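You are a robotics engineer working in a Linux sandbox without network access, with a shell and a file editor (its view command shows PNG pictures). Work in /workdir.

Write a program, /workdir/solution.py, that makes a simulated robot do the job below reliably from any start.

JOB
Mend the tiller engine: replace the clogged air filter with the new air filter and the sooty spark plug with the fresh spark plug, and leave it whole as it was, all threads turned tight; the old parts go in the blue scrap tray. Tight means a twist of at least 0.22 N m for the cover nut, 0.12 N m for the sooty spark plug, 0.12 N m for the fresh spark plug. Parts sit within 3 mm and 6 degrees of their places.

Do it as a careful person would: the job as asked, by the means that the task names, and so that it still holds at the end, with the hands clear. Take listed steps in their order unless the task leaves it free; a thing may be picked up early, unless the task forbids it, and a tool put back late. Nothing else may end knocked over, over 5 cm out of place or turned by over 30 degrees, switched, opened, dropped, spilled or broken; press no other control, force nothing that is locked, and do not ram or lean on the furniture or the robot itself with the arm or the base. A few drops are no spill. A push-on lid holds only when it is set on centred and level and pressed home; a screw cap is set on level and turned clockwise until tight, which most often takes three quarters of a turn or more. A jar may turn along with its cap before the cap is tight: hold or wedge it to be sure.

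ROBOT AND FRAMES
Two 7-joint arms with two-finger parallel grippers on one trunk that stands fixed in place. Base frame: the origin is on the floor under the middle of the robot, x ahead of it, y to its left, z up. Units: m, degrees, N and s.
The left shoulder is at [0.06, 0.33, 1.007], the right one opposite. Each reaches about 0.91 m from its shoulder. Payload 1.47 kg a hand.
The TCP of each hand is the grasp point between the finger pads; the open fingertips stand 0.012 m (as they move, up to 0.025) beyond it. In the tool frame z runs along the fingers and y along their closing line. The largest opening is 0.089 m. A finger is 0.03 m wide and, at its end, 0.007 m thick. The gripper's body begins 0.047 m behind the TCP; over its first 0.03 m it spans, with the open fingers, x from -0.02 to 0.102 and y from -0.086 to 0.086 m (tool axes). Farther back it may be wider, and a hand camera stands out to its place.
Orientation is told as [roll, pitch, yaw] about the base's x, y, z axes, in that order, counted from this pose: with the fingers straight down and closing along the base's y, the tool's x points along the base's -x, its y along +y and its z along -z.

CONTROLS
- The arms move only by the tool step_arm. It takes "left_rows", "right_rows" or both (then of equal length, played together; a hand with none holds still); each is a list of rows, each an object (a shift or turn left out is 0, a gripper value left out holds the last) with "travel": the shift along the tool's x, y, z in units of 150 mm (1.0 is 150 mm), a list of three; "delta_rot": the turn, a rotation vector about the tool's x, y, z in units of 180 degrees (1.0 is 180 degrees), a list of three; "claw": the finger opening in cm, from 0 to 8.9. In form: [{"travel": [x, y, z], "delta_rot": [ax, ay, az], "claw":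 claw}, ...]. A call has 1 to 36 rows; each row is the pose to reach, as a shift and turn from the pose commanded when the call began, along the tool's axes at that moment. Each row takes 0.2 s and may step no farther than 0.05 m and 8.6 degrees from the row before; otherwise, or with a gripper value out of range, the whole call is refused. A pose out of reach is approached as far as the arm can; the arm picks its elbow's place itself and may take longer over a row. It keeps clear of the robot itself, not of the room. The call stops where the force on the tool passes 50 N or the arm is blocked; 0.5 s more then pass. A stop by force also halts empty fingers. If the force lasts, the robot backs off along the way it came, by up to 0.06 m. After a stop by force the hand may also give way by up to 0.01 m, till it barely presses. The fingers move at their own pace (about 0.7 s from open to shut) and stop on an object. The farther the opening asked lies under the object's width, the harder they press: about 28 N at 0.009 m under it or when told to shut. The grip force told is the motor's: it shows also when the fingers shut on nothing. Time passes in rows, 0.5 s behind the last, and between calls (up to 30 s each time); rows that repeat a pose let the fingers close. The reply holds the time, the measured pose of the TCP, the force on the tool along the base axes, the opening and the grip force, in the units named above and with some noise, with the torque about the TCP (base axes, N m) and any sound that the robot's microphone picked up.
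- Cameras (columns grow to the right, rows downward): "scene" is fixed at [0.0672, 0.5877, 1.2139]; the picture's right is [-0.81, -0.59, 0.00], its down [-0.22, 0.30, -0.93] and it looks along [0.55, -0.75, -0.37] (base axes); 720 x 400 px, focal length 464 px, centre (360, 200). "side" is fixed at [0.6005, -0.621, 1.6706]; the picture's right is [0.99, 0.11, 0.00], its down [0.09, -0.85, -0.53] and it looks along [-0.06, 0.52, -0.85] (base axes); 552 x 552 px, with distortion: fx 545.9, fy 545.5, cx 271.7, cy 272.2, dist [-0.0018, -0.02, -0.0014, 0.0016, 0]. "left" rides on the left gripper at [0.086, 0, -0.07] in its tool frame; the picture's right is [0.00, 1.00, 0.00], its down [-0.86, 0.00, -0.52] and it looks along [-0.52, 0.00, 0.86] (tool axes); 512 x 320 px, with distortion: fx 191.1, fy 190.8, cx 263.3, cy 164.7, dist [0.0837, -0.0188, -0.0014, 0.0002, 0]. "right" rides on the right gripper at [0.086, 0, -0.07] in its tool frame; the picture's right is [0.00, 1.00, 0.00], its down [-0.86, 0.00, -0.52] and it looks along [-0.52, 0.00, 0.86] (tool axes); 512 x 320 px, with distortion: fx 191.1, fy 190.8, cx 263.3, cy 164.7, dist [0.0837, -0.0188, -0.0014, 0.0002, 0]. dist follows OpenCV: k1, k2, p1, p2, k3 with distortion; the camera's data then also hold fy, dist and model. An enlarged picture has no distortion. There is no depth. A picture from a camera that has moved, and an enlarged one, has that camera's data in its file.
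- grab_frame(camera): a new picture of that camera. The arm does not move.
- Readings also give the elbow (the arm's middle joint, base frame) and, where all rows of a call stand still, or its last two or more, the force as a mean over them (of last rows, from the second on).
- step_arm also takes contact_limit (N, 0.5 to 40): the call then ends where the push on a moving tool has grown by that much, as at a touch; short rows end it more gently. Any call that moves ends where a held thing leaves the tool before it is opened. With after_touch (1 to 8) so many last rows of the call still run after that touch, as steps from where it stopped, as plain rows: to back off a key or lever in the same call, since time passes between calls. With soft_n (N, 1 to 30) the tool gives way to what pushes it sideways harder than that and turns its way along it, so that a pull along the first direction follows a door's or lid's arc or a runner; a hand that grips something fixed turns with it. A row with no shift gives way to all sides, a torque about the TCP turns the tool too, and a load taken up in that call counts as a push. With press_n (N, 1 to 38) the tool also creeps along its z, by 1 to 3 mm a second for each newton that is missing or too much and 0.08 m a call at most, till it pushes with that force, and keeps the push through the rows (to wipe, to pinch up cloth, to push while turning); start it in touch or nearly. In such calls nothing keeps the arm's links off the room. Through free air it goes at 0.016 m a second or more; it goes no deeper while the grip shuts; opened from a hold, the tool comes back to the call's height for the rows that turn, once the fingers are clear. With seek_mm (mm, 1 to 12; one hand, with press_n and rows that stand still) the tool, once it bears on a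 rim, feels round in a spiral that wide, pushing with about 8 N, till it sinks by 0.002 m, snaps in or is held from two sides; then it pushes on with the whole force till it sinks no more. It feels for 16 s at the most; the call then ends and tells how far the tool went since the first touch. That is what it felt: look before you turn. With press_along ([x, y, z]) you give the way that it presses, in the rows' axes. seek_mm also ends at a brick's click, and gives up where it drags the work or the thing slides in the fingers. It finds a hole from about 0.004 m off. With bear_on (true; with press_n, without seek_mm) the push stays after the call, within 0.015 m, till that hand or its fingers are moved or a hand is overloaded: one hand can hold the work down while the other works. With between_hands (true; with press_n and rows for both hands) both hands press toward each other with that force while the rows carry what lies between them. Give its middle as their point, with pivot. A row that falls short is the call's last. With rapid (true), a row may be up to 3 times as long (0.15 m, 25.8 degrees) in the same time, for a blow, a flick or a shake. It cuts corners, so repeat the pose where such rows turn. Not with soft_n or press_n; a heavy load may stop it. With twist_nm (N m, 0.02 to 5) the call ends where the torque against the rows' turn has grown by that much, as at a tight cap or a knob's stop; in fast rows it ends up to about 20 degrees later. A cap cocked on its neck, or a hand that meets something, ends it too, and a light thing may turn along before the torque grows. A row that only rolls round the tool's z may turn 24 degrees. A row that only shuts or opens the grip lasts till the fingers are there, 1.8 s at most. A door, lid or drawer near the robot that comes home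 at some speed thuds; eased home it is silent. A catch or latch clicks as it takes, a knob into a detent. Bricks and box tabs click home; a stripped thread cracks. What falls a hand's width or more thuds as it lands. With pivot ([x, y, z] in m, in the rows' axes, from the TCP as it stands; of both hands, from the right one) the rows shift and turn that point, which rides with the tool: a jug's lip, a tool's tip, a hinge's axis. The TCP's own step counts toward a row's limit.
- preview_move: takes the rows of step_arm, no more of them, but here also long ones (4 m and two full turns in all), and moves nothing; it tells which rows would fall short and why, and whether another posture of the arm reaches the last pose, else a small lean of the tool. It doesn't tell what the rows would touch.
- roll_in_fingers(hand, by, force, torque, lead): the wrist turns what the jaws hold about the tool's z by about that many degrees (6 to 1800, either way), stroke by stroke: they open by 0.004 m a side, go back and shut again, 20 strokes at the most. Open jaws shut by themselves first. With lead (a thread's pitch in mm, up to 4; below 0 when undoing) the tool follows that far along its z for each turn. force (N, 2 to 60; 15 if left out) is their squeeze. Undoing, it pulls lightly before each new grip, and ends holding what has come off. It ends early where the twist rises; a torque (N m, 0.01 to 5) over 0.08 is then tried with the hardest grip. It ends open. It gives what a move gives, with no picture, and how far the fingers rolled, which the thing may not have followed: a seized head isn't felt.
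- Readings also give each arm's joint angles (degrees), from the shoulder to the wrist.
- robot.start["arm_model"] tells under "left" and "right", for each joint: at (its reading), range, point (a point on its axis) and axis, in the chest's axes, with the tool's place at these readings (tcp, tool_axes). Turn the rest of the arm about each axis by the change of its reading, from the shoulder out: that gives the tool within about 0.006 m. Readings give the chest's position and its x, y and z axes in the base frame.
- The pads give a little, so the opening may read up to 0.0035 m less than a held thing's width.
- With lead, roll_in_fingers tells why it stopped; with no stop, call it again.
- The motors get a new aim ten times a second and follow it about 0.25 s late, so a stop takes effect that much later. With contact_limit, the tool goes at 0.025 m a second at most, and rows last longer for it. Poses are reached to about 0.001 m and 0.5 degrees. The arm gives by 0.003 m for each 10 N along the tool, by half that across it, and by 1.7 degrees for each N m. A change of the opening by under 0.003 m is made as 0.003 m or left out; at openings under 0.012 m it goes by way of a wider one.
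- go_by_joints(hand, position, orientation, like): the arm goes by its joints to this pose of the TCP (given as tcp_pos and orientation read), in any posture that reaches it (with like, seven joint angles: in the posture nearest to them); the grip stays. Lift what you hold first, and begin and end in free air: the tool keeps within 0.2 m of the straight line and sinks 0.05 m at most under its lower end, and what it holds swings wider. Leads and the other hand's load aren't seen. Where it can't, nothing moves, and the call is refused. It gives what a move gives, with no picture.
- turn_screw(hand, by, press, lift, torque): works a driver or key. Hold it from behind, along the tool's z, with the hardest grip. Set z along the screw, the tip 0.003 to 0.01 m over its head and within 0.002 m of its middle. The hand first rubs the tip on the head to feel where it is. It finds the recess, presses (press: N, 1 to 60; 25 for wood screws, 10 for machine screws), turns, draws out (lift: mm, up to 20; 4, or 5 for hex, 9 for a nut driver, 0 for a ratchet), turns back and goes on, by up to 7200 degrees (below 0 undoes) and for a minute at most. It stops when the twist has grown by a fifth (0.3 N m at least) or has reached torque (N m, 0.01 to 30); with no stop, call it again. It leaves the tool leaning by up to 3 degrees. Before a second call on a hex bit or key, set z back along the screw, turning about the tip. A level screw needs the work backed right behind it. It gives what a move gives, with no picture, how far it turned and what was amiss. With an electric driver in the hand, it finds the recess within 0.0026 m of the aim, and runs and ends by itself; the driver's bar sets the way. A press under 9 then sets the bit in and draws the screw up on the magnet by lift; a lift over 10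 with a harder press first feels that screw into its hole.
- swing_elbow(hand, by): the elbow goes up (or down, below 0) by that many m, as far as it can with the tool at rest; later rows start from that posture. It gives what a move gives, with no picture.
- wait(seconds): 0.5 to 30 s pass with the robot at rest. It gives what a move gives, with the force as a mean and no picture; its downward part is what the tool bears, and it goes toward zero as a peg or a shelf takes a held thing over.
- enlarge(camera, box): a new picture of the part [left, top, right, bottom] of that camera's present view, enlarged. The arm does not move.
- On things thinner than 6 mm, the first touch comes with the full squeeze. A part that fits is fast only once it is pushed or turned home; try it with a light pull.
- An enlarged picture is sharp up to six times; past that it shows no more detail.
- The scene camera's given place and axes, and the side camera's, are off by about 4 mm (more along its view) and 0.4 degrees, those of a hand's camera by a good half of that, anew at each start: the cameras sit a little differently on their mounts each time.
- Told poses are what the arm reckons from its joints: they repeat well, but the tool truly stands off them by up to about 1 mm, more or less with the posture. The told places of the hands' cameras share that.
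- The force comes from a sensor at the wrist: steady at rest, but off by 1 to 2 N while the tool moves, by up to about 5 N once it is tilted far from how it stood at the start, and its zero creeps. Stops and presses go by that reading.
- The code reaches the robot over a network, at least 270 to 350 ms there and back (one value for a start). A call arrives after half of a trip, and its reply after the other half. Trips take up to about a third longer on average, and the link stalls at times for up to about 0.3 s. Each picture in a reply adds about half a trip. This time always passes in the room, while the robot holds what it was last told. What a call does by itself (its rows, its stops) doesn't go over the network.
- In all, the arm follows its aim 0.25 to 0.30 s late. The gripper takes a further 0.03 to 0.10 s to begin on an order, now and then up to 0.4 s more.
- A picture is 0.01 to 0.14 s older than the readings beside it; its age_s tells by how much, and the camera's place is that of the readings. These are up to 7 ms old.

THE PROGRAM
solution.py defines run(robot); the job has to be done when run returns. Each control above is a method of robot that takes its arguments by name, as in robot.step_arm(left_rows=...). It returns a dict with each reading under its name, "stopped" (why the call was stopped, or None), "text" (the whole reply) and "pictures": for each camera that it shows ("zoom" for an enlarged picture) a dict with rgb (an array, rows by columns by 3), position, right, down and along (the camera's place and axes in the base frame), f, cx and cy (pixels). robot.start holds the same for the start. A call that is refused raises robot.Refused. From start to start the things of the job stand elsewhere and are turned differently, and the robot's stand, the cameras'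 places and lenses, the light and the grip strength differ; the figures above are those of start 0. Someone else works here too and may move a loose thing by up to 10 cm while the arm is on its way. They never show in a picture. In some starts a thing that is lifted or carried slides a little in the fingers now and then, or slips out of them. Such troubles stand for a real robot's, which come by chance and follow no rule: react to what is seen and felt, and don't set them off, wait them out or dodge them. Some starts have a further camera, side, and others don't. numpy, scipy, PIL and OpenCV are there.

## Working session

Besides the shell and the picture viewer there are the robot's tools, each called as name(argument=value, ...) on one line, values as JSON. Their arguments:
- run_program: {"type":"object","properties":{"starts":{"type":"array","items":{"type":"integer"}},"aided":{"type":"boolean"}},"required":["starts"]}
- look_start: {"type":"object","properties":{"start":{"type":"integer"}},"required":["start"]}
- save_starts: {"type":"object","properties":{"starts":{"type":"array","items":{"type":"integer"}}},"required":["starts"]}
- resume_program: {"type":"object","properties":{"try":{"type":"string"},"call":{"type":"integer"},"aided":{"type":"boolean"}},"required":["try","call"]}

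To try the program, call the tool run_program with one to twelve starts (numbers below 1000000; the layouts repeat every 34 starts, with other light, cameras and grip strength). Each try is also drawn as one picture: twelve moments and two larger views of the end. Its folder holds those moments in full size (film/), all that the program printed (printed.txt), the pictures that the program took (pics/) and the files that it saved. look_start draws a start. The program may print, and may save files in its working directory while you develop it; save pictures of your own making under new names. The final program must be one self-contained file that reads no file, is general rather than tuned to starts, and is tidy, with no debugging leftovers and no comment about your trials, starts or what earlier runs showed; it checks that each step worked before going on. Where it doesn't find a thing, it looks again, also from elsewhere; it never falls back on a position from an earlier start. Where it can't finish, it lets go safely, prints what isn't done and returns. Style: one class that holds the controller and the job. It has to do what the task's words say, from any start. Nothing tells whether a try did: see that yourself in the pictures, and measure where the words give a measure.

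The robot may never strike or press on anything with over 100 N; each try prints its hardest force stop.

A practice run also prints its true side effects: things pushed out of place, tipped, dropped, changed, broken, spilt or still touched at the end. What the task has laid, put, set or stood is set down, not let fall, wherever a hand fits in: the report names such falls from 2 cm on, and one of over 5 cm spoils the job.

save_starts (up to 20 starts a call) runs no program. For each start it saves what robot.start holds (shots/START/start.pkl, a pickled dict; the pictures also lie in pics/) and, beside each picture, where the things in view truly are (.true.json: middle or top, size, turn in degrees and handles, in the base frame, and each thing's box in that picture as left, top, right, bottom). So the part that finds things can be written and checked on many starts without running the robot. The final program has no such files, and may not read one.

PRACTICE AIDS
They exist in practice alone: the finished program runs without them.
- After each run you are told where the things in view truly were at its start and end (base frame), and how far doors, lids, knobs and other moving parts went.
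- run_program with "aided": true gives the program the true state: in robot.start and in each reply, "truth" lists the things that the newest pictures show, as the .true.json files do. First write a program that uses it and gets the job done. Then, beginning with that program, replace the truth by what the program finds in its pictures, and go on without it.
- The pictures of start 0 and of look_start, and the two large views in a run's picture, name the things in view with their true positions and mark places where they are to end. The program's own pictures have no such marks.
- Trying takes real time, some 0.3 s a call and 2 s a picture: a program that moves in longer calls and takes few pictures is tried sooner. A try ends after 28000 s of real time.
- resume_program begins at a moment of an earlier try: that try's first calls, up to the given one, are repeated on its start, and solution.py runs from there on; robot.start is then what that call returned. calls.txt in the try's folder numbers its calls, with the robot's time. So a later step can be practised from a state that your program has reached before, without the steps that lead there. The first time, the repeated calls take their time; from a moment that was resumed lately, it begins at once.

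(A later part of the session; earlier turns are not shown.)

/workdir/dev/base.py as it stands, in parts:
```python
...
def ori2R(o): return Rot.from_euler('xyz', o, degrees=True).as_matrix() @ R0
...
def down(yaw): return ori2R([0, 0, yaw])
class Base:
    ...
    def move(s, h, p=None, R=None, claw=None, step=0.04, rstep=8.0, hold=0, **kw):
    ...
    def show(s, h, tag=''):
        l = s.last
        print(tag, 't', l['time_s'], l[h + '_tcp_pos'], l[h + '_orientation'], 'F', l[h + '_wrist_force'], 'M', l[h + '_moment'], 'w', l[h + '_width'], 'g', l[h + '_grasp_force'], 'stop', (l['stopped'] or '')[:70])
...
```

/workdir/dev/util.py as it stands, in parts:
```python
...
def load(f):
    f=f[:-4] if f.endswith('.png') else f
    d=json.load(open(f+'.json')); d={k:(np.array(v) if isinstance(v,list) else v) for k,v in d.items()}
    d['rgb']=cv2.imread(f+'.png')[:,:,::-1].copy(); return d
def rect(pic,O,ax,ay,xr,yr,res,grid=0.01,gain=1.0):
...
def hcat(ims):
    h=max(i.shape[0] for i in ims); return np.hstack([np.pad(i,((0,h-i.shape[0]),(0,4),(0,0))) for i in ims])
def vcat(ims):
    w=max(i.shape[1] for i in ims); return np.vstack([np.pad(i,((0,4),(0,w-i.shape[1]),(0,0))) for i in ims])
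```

```bash
cd /workdir; cat > dev/summ2.py <<'E'
import pickle, json, glob, numpy as np
for s in range(34):
    th={}
    for f in glob.glob(f'shots/{s}/pics/*.true.json'):
        for t in json.load(open(f))['things']: th[t['name']]=t
    st=np.array(th['cover nut']['centre'][:2]) if 'cover nut' in th else None
    def rel(n):
        if n not in th: return '   ?   '
        t=th[n]; r=(np.array(t['centre'][:2])-st)*1000
        c=np.array(t['centre'][:2])
        return f"({r[0]:5.0f},{r[1]:5.0f}) y{t['yaw']:5.0f} dR {np.linalg.norm(c-[.06,-.33]):.3f} dL {np.linalg.norm(c-[.06,.33]):.3f}"
    print(s, st, f"R {np.linalg.norm(st-[.06,-.33]):.3f} L {np.linalg.norm(st-[.06,.33]):.3f}", 'plug',rel('fresh spark plug'),'filt',rel('new air filter'))
E
python3 dev/summ2.py; python3 - <<'E'
import pickle
d=pickle.load(open('/workdir/shots/0/start.pkl','rb'))
print(d['arm_model'])
print(d['text'])
E
```

```text
0 [ 0.6   -0.182] R 0.560 L 0.744 plug (  -41, -232) y  -54 dR 0.506 dL 0.896 filt ( -137,   60) y  -27 dR 0.454 dL 0.606
1 [ 0.6   -0.082] R 0.594 L 0.679 plug (   63, -218) y    6 dR 0.604 dL 0.872 filt (  132,  -85) y    1 dR 0.691 dL 0.836
2 [ 0.6   -0.132] R 0.575 L 0.711 plug (  106,  -17) y  -75 dR 0.671 dL 0.804 filt (  135,  -95) y  100 dR 0.683 dL 0.875
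3 [ 0.6   -0.032] R 0.617 L 0.650 plug (  -10, -225) y  180 dR 0.535 dL 0.791 filt (  130,  -50) y  175 dR 0.714 dL 0.787
4 [ 0.6   -0.032] R 0.617 L 0.650 plug (  109, -205) y -163 dR 0.656 dL 0.862 filt (  140,  -27) y   98 dR 0.732 dL 0.783
5 [ 0.7   -0.232] R 0.647 L 0.852 plug (   11,  -84) y  -14 dR 0.651 dL 0.917 filt ( -131,  -48) y  -43 dR 0.511 dL 0.794
6 [ 0.6   -0.132] R 0.575 L 0.711 plug (  -51, -179) y  100 dR 0.489 dL 0.806 filt (  138,  -36) y   12 dR 0.697 dL 0.841
7 [ 0.6   -0.032] R 0.617 L 0.650 plug (   82,  -54) y  -62 dR 0.668 dL 0.748 filt (   46, -131) y   65 dR 0.609 dL 0.766
8 [ 0.6   -0.032] R 0.617 L 0.650 plug ( -122, -165) y -136 dR 0.439 dL 0.673 filt (  166,  -58) y  -17 dR 0.746 dL 0.821
9 [ 0.6   -0.032] R 0.617 L 0.650 plug ( -153, -117) y -110 dR 0.427 dL 0.616 filt (   57, -142) y -148 dR 0.617 dL 0.781
10 [ 0.6   -0.132] R 0.575 L 0.711 plug ( -128, -109) y  -20 dR 0.422 dL 0.704 filt (   38,  -99) y  -66 dR 0.586 dL 0.805
11 [ 0.6   -0.032] R 0.617 L 0.650 plug (   33, -191) y -137 dR 0.583 dL 0.796 filt (  168, -145) y -127 dR 0.724 dL 0.871
12 [ 0.6   -0.082] R 0.594 L 0.679 plug ( -127,   12) y -168 dR 0.488 dL 0.575 filt (   22, -249) y  -66 dR 0.562 dL 0.868
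13 [ 0.6   -0.032] R 0.617 L 0.650 plug (  -66, -179) y -109 dR 0.489 dL 0.719 filt ( -119,  -27) y   71 dR 0.501 dL 0.573
14 [ 0.6   -0.032] R 0.617 L 0.650 plug (  -76, -177) y -157 dR 0.480 dL 0.711 filt (  111, -128) y  -54 dR 0.673 dL 0.815
15 [ 0.6   -0.132] R 0.575 L 0.711 plug (   99, -178) y -160 dR 0.639 dL 0.904 filt (  133,  -92) y -171 dR 0.681 dL 0.872
16 [ 0.6   -0.032] R 0.617 L 0.650 plug ( -132,  -68) y   18 dR 0.468 dL 0.593 filt (   21, -244) y   94 dR 0.564 dL 0.826
17 [ 0.6   -0.082] R 0.594 L 0.679 plug (   99, -122) y  -95 dR 0.651 dL 0.833 filt ( -138,   30) y  173 dR 0.489 dL 0.555
18 [ 0.6   -0.032] R 0.617 L 0.650 plug (   79, -232) y  -65 dR 0.623 dL 0.858 filt ( -114,  -29) y  -45 dR 0.504 dL 0.578
19 [ 0.6   -0.132] R 0.575 L 0.711 plug (   40,  -91) y  138 dR 0.590 dL 0.801 filt ( -116,  -39) y  123 dR 0.453 dL 0.656
20 [ 0.6   -0.182] R 0.560 L 0.744 plug (   87, -200) y  164 dR 0.629 dL 0.949 filt (  -31, -265) y  -48 dR 0.522 dL 0.929
21 [ 0.6   -0.132] R 0.575 L 0.711 plug ( -114,   34) y   -7 dR 0.485 dL 0.604 filt (  157, -117) y  121 dR 0.702 dL 0.906
22 [ 0.6   -0.132] R 0.575 L 0.711 plug (  -87,  -81) y  159 dR 0.468 dL 0.707 filt (  135, -141) y   58 dR 0.677 dL 0.905
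23 [ 0.6   -0.082] R 0.594 L 0.679 plug (   23, -139) y -135 dR 0.573 dL 0.788 filt (  -24, -220) y -143 dR 0.517 dL 0.816
24 [ 0.6   -0.032] R 0.617 L 0.650 plug (   91, -198) y   66 dR 0.639 dL 0.844 filt (  148,  -89) y  168 dR 0.719 dL 0.823
25 [ 0.6   -0.182] R 0.560 L 0.744 plug (  -15, -112) y   12 dR 0.526 dL 0.815 filt (  108, -158) y  107 dR 0.648 dL 0.932
26 [ 0.6   -0.082] R 0.594 L 0.679 plug (  -57, -184) y   69 dR 0.487 dL 0.767 filt (   53, -135) y   70 dR 0.604 dL 0.807
27 [ 0.6   -0.032] R 0.617 L 0.650 plug (  -75, -182) y   94 dR 0.479 dL 0.716 filt (  147,  -85) y  158 dR 0.719 dL 0.820
28 [ 0.6   -0.032] R 0.617 L 0.650 plug (  102, -224) y   45 dR 0.646 dL 0.869 filt ( -132, -130) y  -37 dR 0.441 dL 0.639
29 [ 0.6   -0.032] R 0.617 L 0.650 plug (  -24,  -60) y   80 dR 0.568 dL 0.667 filt (  -96, -238) y -153 dR 0.448 dL 0.746
30 [0.6   0.168] R 0.735 L 0.564 plug (   85,   13) y -142 dR 0.807 dL 0.643 filt (   48, -164) y   80 dR 0.676 dL 0.672
31 [ 0.6   -0.332] R 0.540 L 0.854 plug (    4, -219) y  126 dR 0.587 dL 1.035 filt (  146,   38) y   88 dR 0.687 dL 0.927
32 [ 0.6   -0.032] R 0.617 L 0.650 plug ( -105,  -45) y  -40 dR 0.503 dL 0.596 filt (   75, -105) y    0 dR 0.645 dL 0.772
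33 [ 0.6   -0.132] R 0.575 L 0.711 plug (  -72,  -19) y   85 dR 0.501 dL 0.671 filt (  116, -123) y   73 dR 0.660 dL 0.879
{'left': {'at': [43.1, -11.55, -5.8, 92.58, -1.17, 98.9, -142.76], 'range': [[-175.0, 175.0], [-116.0, 118.0], [-175.0, 175.0], [-3.0, 181.0], [-175.0, 175.0], [-95.0, 178.0], [-175.0, 175.0]], 'point': [[0.06, 0.33, 0.0], [0.06, 0.33, 0.0], [0.0172, 0.3701, 0.2871], [0.0582, 0.339, 0.2975], [0.3189, 0.1428, 0.4271], [0.3189, 0.1428, 0.4271], [0.3795, 0.0968, 0.3301]], 'axis': [[0.0, 0.0, -1.0], [0.6833, 0.7301, 0.0], [0.1462, -0.1368, -0.9798], [0.6075, 0.794, -0.0202], [-0.7865, 0.5978, -0.1549], [0.6051, 0.7961, 0.0], [-0.0001, 0.0001, 1.0]], 'slides': [False, False, False, False, False, False, False], 'tcp': [0.3795, 0.0967, 0.1803], 'tool_axes': [[-1.0, 0.0, -0.0001], [0.0, 1.0, -0.0001], [0.0001, -0.0001, -1.0]]}, 'right': {'at': [68.86, -33.53, -27.34, 114.63, -14.78, 95.63, -136.02], 'range': [[-175.0, 175.0], [-116.0, 118.0], [-175.0, 175.0], [-3.0, 181.0], [-175.0, 175.0], [-95.0, 178.0], [-175.0, 175.0]], 'point': [[0.06, -0.33, 0.0], [0.06, -0.33, 0.0], [0.0016, -0.4809, 0.2442], [0.0381, -0.4534, 0.27], [0.2915, -0.2358, 0.3783], [0.2915, -0.2358, 0.3783], [0.3462, -0.1829, 0.2814]], 'axis': [[0.0, 0.0, 1.0], [-0.9327, 0.3607, 0.0], [-0.1992, -0.5152, 0.8336], [-0.6904, 0.6775, 0.2537], [0.7153, 0.6919, 0.0986], [-0.6953, 0.7188, -0.0001], [0.0004, 0.0003, -1.0]], 'slides': [False, False, False, False, False, False, False], 'tcp': [0.3463, -0.1829, 0.1316], 'tool_axes': [[-1.0, -0.0011, -0.0004], [-0.0011, 1.0, 0.0003], [0.0004, 0.0003, -1.0]]}}
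time_s: 0.0
left_tcp_pos: [0.3795, 0.0967, 1.1873]
left_orientation: [0.0, 0.0, 0.0]
left_wrist_force: [0.0, 0.0, 0.0]
left_moment: [0.0, 0.0, 0.0]
left_width: 0.0888
left_grasp_force: 0.0
left_joint angles: [43.1, -11.5, -5.8, 92.6, -1.2, 98.9, -142.8]
left_elbow: [0.058, 0.3391, 1.305]
right_tcp_pos: [0.3461, -0.1829, 1.1384]
right_orientation: [0.0, 0.0, 0.1]
right_wrist_force: [0.0, 0.0, 0.0]
right_moment: [0.0, 0.0, 0.0]
right_width: 0.0888
right_grasp_force: 0.0
right_joint angles: [68.9, -33.5, -27.3, 114.6, -14.8, 95.6, -136.0]
right_elbow: [0.038, -0.453, 1.277]
chest position: [-0.0, -0.0001, 1.0072]
chest axes: [[1.0, -0.0002, 0.0], [0.0002, 1.0, 0.0], [0.0, 0.0, 1.0]]
```

View /workdir/start0/pics/000_side.png

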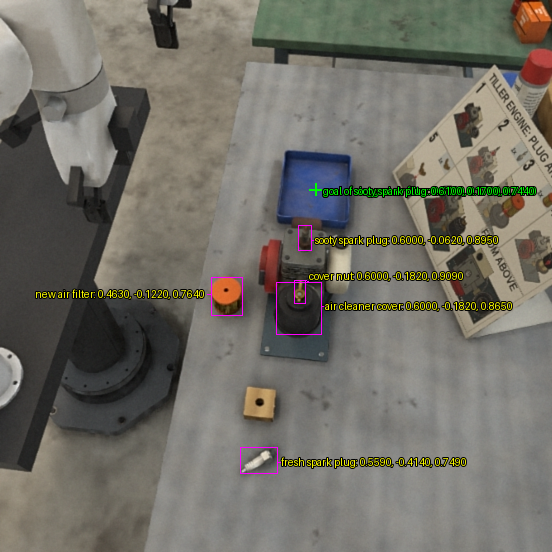

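View /workdir/start0/pics/000_scene.png

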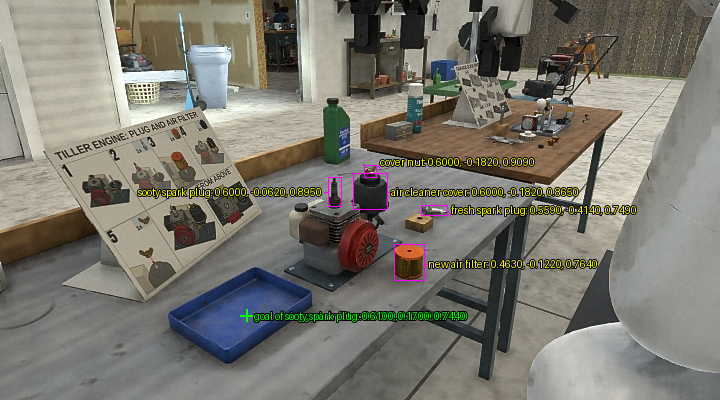

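```bash
cd /workdir; cat dev/e9.py | head -70; echo ------; cat dev/e5.py | head -70; cat dev/tile.py
```

```text
def run(robot):
    b = Base(robot); h = 'right'; T = b.truth
    b.move('left', [0.3, 0.45, 1.15], down(20))
    blk = np.array([0.55, -0.322, 0.762])
    b.move(h, [0.55, -0.322, 1.0], down(-90), claw=0.02)
    b.go(h, blk + [0, 0, 0.06], down(-90)); b.zh(h, blk, 0.035)
    b.move(h, None, down(-180)); b.go(h, blk + [0, 0, 0.06], down(-180)); b.zh(h, blk, 0.035)
    b.move(h, None, down(-270)); b.go(h, blk + [0, 0, 0.06], down(-270)); b.zh(h, blk, 0.035)
    b.move(h, blk + [0, 0, 0.035]); b.move(h, blk + [0, 0, 0.015], step=0.001, contact_limit=3); b.show(h, 'block top')
    b.move(h, blk + [0, 0, 0.06]); b.move(h, None, down(-180))
    t = T['fresh spark plug']; c = np.array(t['centre']); az = np.radians(t['yaw'] + 90); el = np.radians(8)
    a = np.array([np.cos(az) * np.cos(el), np.sin(az) * np.cos(el), np.sin(el)]); y = np.array([-np.sin(az), np.cos(az), 0]); v = np.cross(a, y)
    tip = c + a * 0.0322; th = np.radians(10)
    z = -v * np.cos(th) + a * np.sin(th); x = -a * np.cos(th) - v * np.sin(th); R = np.stack([x, np.cross(z, x), z], 1)
    edge = tip - a * 0.041 + v * (-0.0007); p = edge - z * 0.025
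    b.move(h, p - z * 0.06, down(-180), claw=0.024); b.move(h, None, down(-270)); b.go(h, p - z * 0.04, R); b.show(h, 'above'); b.zh(h, c, 0.04)
    b.move(h, p + z * 0.004, step=0.001, contact_limit=3) if False else None
    b.move(h, p - z * 0.008, step=0.01); b.move(h, p + z * 0.004, step=0.001, contact_limit=3); b.show(h, 'touch'); print(p)
    b.move(h, b.cmd[h][0] - z * 0.0008, claw=0.003, hold=3); b.show(h, 'grip'); b.zh(h, c, 0.04); print(b.t('fresh spark plug'))
    pg, Rg = b.pose(h); tipT = Rg.T @ (tip - pg); aT = Rg.T @ a; print(tipT, aT)
    b.move(h, pg + [0, 0, 0.1]); b.show(h, 'lift'); b.zh(h, b.pose(h)[0] + Rg @ (tipT - 0.032 * aT), 0.04); print(b.t('fresh spark plug'))
    b.move(h, [0.55, -0.38, 0.88], down(-210)); b.move(h, None, down(-120)); b.show(h)
    be = np.radians(60); f = np.array([np.cos(be), np.sin(be), 0]); up = np.array([0, 0, 1.])
    z = f * np.cos(th) - up * np.sin(th); x = up * np.cos(th) + f * np.sin(th); R = np.stack([x, np.cross(z, x), z], 1)
    b.move(h, blk + [0, 0, 0.06] - R @ tipT, R); b.show(h, 'level'); print(b.last['right_joint angles'], b.extra())
    b.go(h, blk + [0, 0, 0.01] - R @ tipT, R); b.show(h, 'over'); b.zh(h, blk + [0, 0, 0.025], 0.04); print(b.t('fresh spark plug'))
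    b.note(robot.enlarge(camera='side', box=box_at(robot.start['pictures']['side'], blk, 0.2))); b.zs(blk, 0.12)
------
def run(robot):
    b = Base(robot); T = b.truth; h = 'right'
    c = np.array([0.6, -0.012, 0.895]); sc = b.note(robot.grab_frame(camera='scene'))['pictures']['scene']
    def zs(P, r=0.05): b.note(robot.enlarge(camera='scene', box=box_at(sc, P, r)))
    def zh(P, r=0.04):
        pic = b.note(robot.grab_frame(camera=h))['pictures'][h]
        b.note(robot.enlarge(camera=h, box=box_at(pic, P, r)))
    def sh(t): print(t, b.last['time_s'], b.last['right_tcp_pos'], b.last['right_orientation'])
    for ax in (0, 2):
        for sg in (1, -1):
            for k in range(6):
                d = np.zeros(3); d[ax] = 0.0003 * sg
                b.move(h, b.cmd[h][0] + d); sh(f'ax{ax} {sg}')
    b.go(h, [0.6, -0.012, 0.98], down(-90)); sh('go')
    b.note(robot.wait(seconds=2)); sh('wait')
    zs(c)
    b.go(h, [0.6, -0.012, 0.901], down(-90), step=0.01, claw=0.032); b.show(h)
    b.move(h, claw=0.01); b.show(h, 'grip'); zs(c)
    r = b.note(robot.roll_in_fingers(hand=h, by=-720, force=30, lead=-1.25)); b.show(h, 'roll'); print([l for l in r['text'].split('\n') if not l.startswith(('left', 'right_', 'chest'))])
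    zs(c); print(b.t('sooty spark plug'))
    r = b.note(robot.roll_in_fingers(hand=h, by=-1800, force=30, lead=-1.25)); b.show(h, 'roll'); print([l for l in r['text'].split('\n') if not l.startswith(('left', 'right_', 'chest'))])
    zs(c); print(b.t('sooty spark plug'))
import sys, cv2, numpy as np
out=sys.argv[1]; n=int(sys.argv[2]); sc=float(sys.argv[3]); fs=sys.argv[4:]
ims=[]
for f in fs:
    im=cv2.imread(f); im=cv2.resize(im,None,fx=sc,fy=sc,interpolation=cv2.INTER_CUBIC if sc>1 else cv2.INTER_AREA)
    p=f.split('/'); cv2.putText(im,(p[1].split('_start')[-1]+' ' if p[0]=='runs' else '')+p[-1][:-4],(3,14),0,0.5,(0,255,255),1); ims.append(im)
h=max(i.shape[0] for i in ims); w=max(i.shape[1] for i in ims)
M=np.zeros(((len(ims)+n-1)//n*h,n*w,3),np.uint8)
for k,i in enumerate(ims): M[(k//n)*h:(k//n)*h+i.shape[0],(k%n)*w:(k%n)*w+i.shape[1]]=i
cv2.imwrite(out,M)
```

```bash
cd /workdir; python3 dev/tile.py /tmp/m.png 4 0.75 $(for s in 1 2 3 5 6 8 11 14 17 20 23 26 29 30 31 33; do echo shots/$s/pics/000_right.png; done)
```

```text
(no output)
```

View /tmp/m.png

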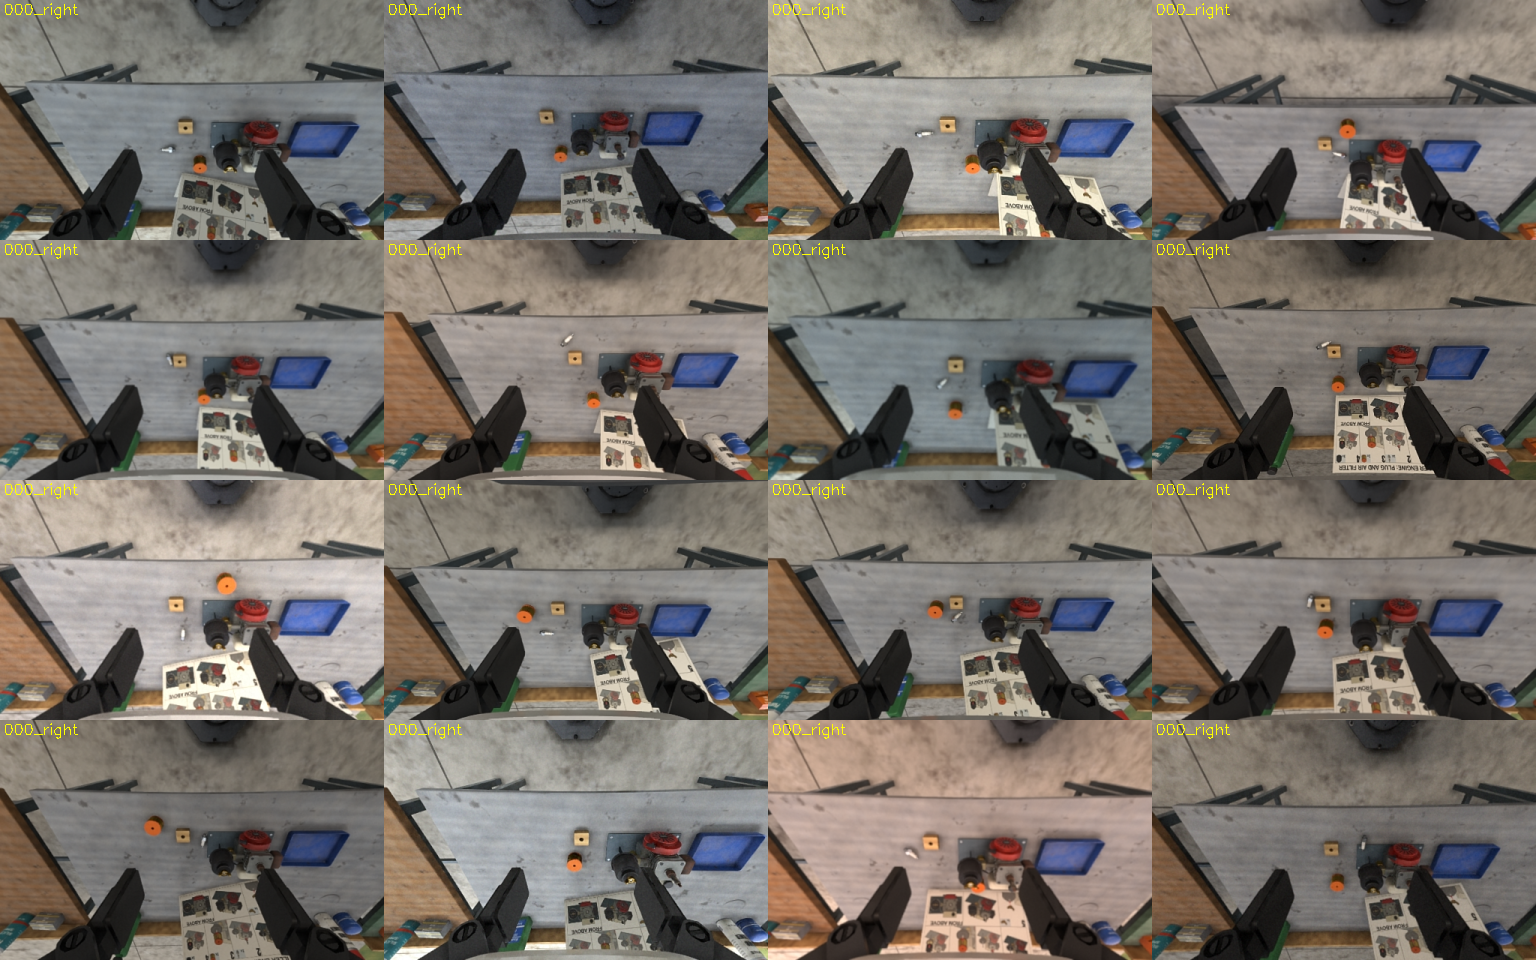

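```bash
cd /workdir; cat > dev/o1.py <<'E'
import sys; sys.path.insert(0,'dev')
from util import *
import glob
ims=[]
for s in range(34):
    th={}
    for f in glob.glob(f'shots/{s}/pics/*.true.json'):
        for t in json.load(open(f))['things']: th[t['name']]=t
    c=th['cover nut']['centre']
    p=load(f'shots/{s}/pics/000_right.png')
    im=rect(p,[c[0],c[1],0.74],[0,-1,0],[-1,0,0],(-0.45,0.35),(-0.4,0.2),0.003,0.1)
    cv2.putText(im,str(s),(230,190),0,0.6,(0,0,255),2)
    ims.append(im)
cv2.imwrite('/tmp/m.png',vcat([hcat(ims[i:i+6]) for i in range(0,34,6)]))
E
python3 dev/o1.py
```

```text
(no output)
```

View /tmp/m.png

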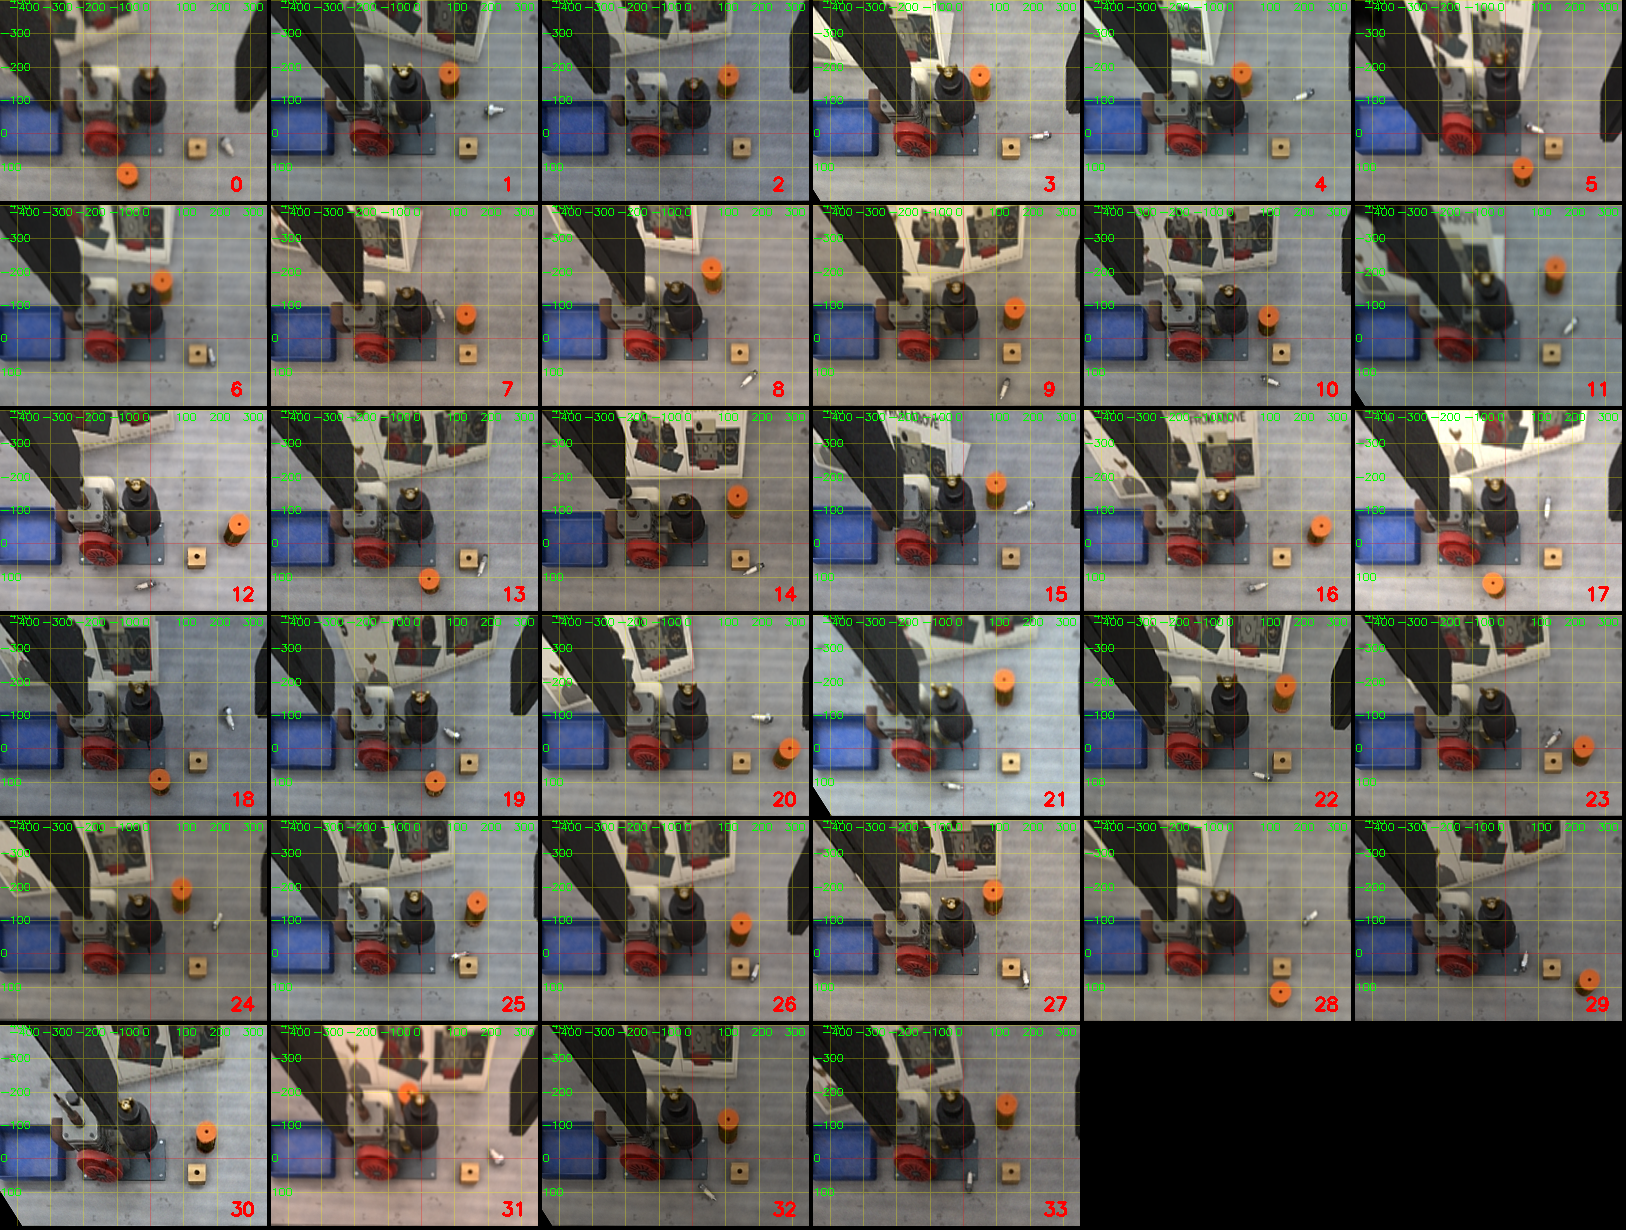

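```bash
cd /workdir; cat > dev/e12.py <<'E'
def run(robot):
    b = Base(robot); h = 'right'; T = b.truth
    c = np.array(T['cover nut']['centre']); c[2] = 0.80
    b.move('left', [0.3, 0.45, 1.15], down(20))
    b.zs(c + [0, 0.07, 0], 0.16)
    b.move(h, [0.42, c[1] - 0.05, 1.05], down(-90))
    def view(cam, tgt, yaw, pitch, r):
        R = ori2R([0, pitch, yaw]); b.move(h, np.array(cam) - R @ [0.086, 0, -0.07], R); b.show(h); b.zh(h, np.array(tgt), r)
    b.move(h, None, down(-120))
    view(c + [-0.15, -0.3, 0.12], c + [0, 0.03, 0], -120, 75, 0.13)
    b.move(h, [0.42, c[1] - 0.1, 1.05], down(-120)); b.move(h, None, down(-160))
    view(c + [-0.27, 0.0, 0.15], c + [0, 0.05, 0], -160, 70, 0.14)
    view(c + [-0.2, 0.0, 0.35], c + [0.3, 0.1, 0.05], -160, 70, 0.3)
    b.move(h, [0.5, c[1], 1.1], down(-160))
    view(c + [-0.03, 0.0, 0.4], c + [0, 0.05, 0], -165, 25, 0.3)
    view(c + [0.1, -0.15, 0.25], c + [0, 0.05, 0], -200, 0, 0.15)
E
cat dev/base.py dev/e12.py > solution.py
```

```text
(no output)
```

run_program(starts=[20], aided=true)

```text
start 20: the program ran to its end; ended at 35 s after 23 calls; force stops 0; side effects: none; picture: runs/014_start20/film.png
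truly, at the start (base frame, m): new air filter middle [0.569, -0.447, 0.764], turned -48.0 degrees; air cleaner cover middle [0.6, -0.182, 0.865], turned -90.0 degrees; fresh spark plug middle [0.687, -0.382, 0.749], turned 164.0 degrees; cover nut middle [0.6, -0.182, 0.909], turned -90.0 degrees; sooty spark plug middle [0.6, -0.062, 0.895], turned -90.0 degrees; blue scrap tray top [0.61, 0.17, 0.744], turned -90.0 degrees
truly, at the end (base frame, m): new air filter middle [0.569, -0.447, 0.764], turned -48.0 degrees; air cleaner cover middle [0.6, -0.182, 0.865], turned -90.0 degrees; fresh spark plug middle [0.687, -0.382, 0.749], turned 164.0 degrees; cover nut middle [0.6, -0.182, 0.909], turned -90.0 degrees; sooty spark plug middle [0.6, -0.062, 0.895], turned -90.0 degrees; blue scrap tray top [0.61, 0.17, 0.744], turned -90.0 degrees
 t 12.3 [0.472, -0.4428, 0.8188] [-0.4, 75.0, -120.4] F [-1.0, -0.7, 0.0] M [0.06, 0.0, -0.08] w 0.0887 g 0.1 stop 
 t 22.3 [0.3641, -0.1696, 0.8446] [-0.2, 70.0, -160.1] F [-0.5, -0.6, 0.1] M [0.06, 0.0, 0.03] w 0.0887 g 0.1 stop 
 t 25.4 [0.4345, -0.1692, 1.0448] [0.1, 70.0, -159.9] F [0.0, -0.6, -0.3] M [0.08, -0.02, 0.05] w 0.0887 g 0.1 stop 
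 t 30.8 [0.5236, -0.1939, 1.0996] [0.0, 25.0, -165.0] F [0.2, -0.2, -0.1] M [0.04, 0.03, 0.01] w 0.0887 g 0.1 stop 
 t 33.6 [0.6198, -0.3018, 0.9801] [-0.1, -0.2, 160.0] F [0.2, -0.8, 0.6] M [0.13, 0.02, 0.01] w 0.0887 g 0.1 stop
```

```bash
cd /workdir; ls runs/014_start20/pics/*.png; python3 dev/tile.py /tmp/m.png 2 1.4 runs/014_start20/pics/*zoom.png
```

```text
runs/014_start20/pics/000_left.png
runs/014_start20/pics/000_right.png
runs/014_start20/pics/000_scene.png
runs/014_start20/pics/000_side.png
runs/014_start20/pics/002_scene.png
runs/014_start20/pics/003_zoom.png
runs/014_start20/pics/008_right.png
runs/014_start20/pics/009_zoom.png
runs/014_start20/pics/015_right.png
runs/014_start20/pics/016_zoom.png
runs/014_start20/pics/018_right.png
runs/014_start20/pics/019_zoom.png
runs/014_start20/pics/023_right.png
runs/014_start20/pics/024_zoom.png
runs/014_start20/pics/026_right.png
runs/014_start20/pics/027_zoom.png
```

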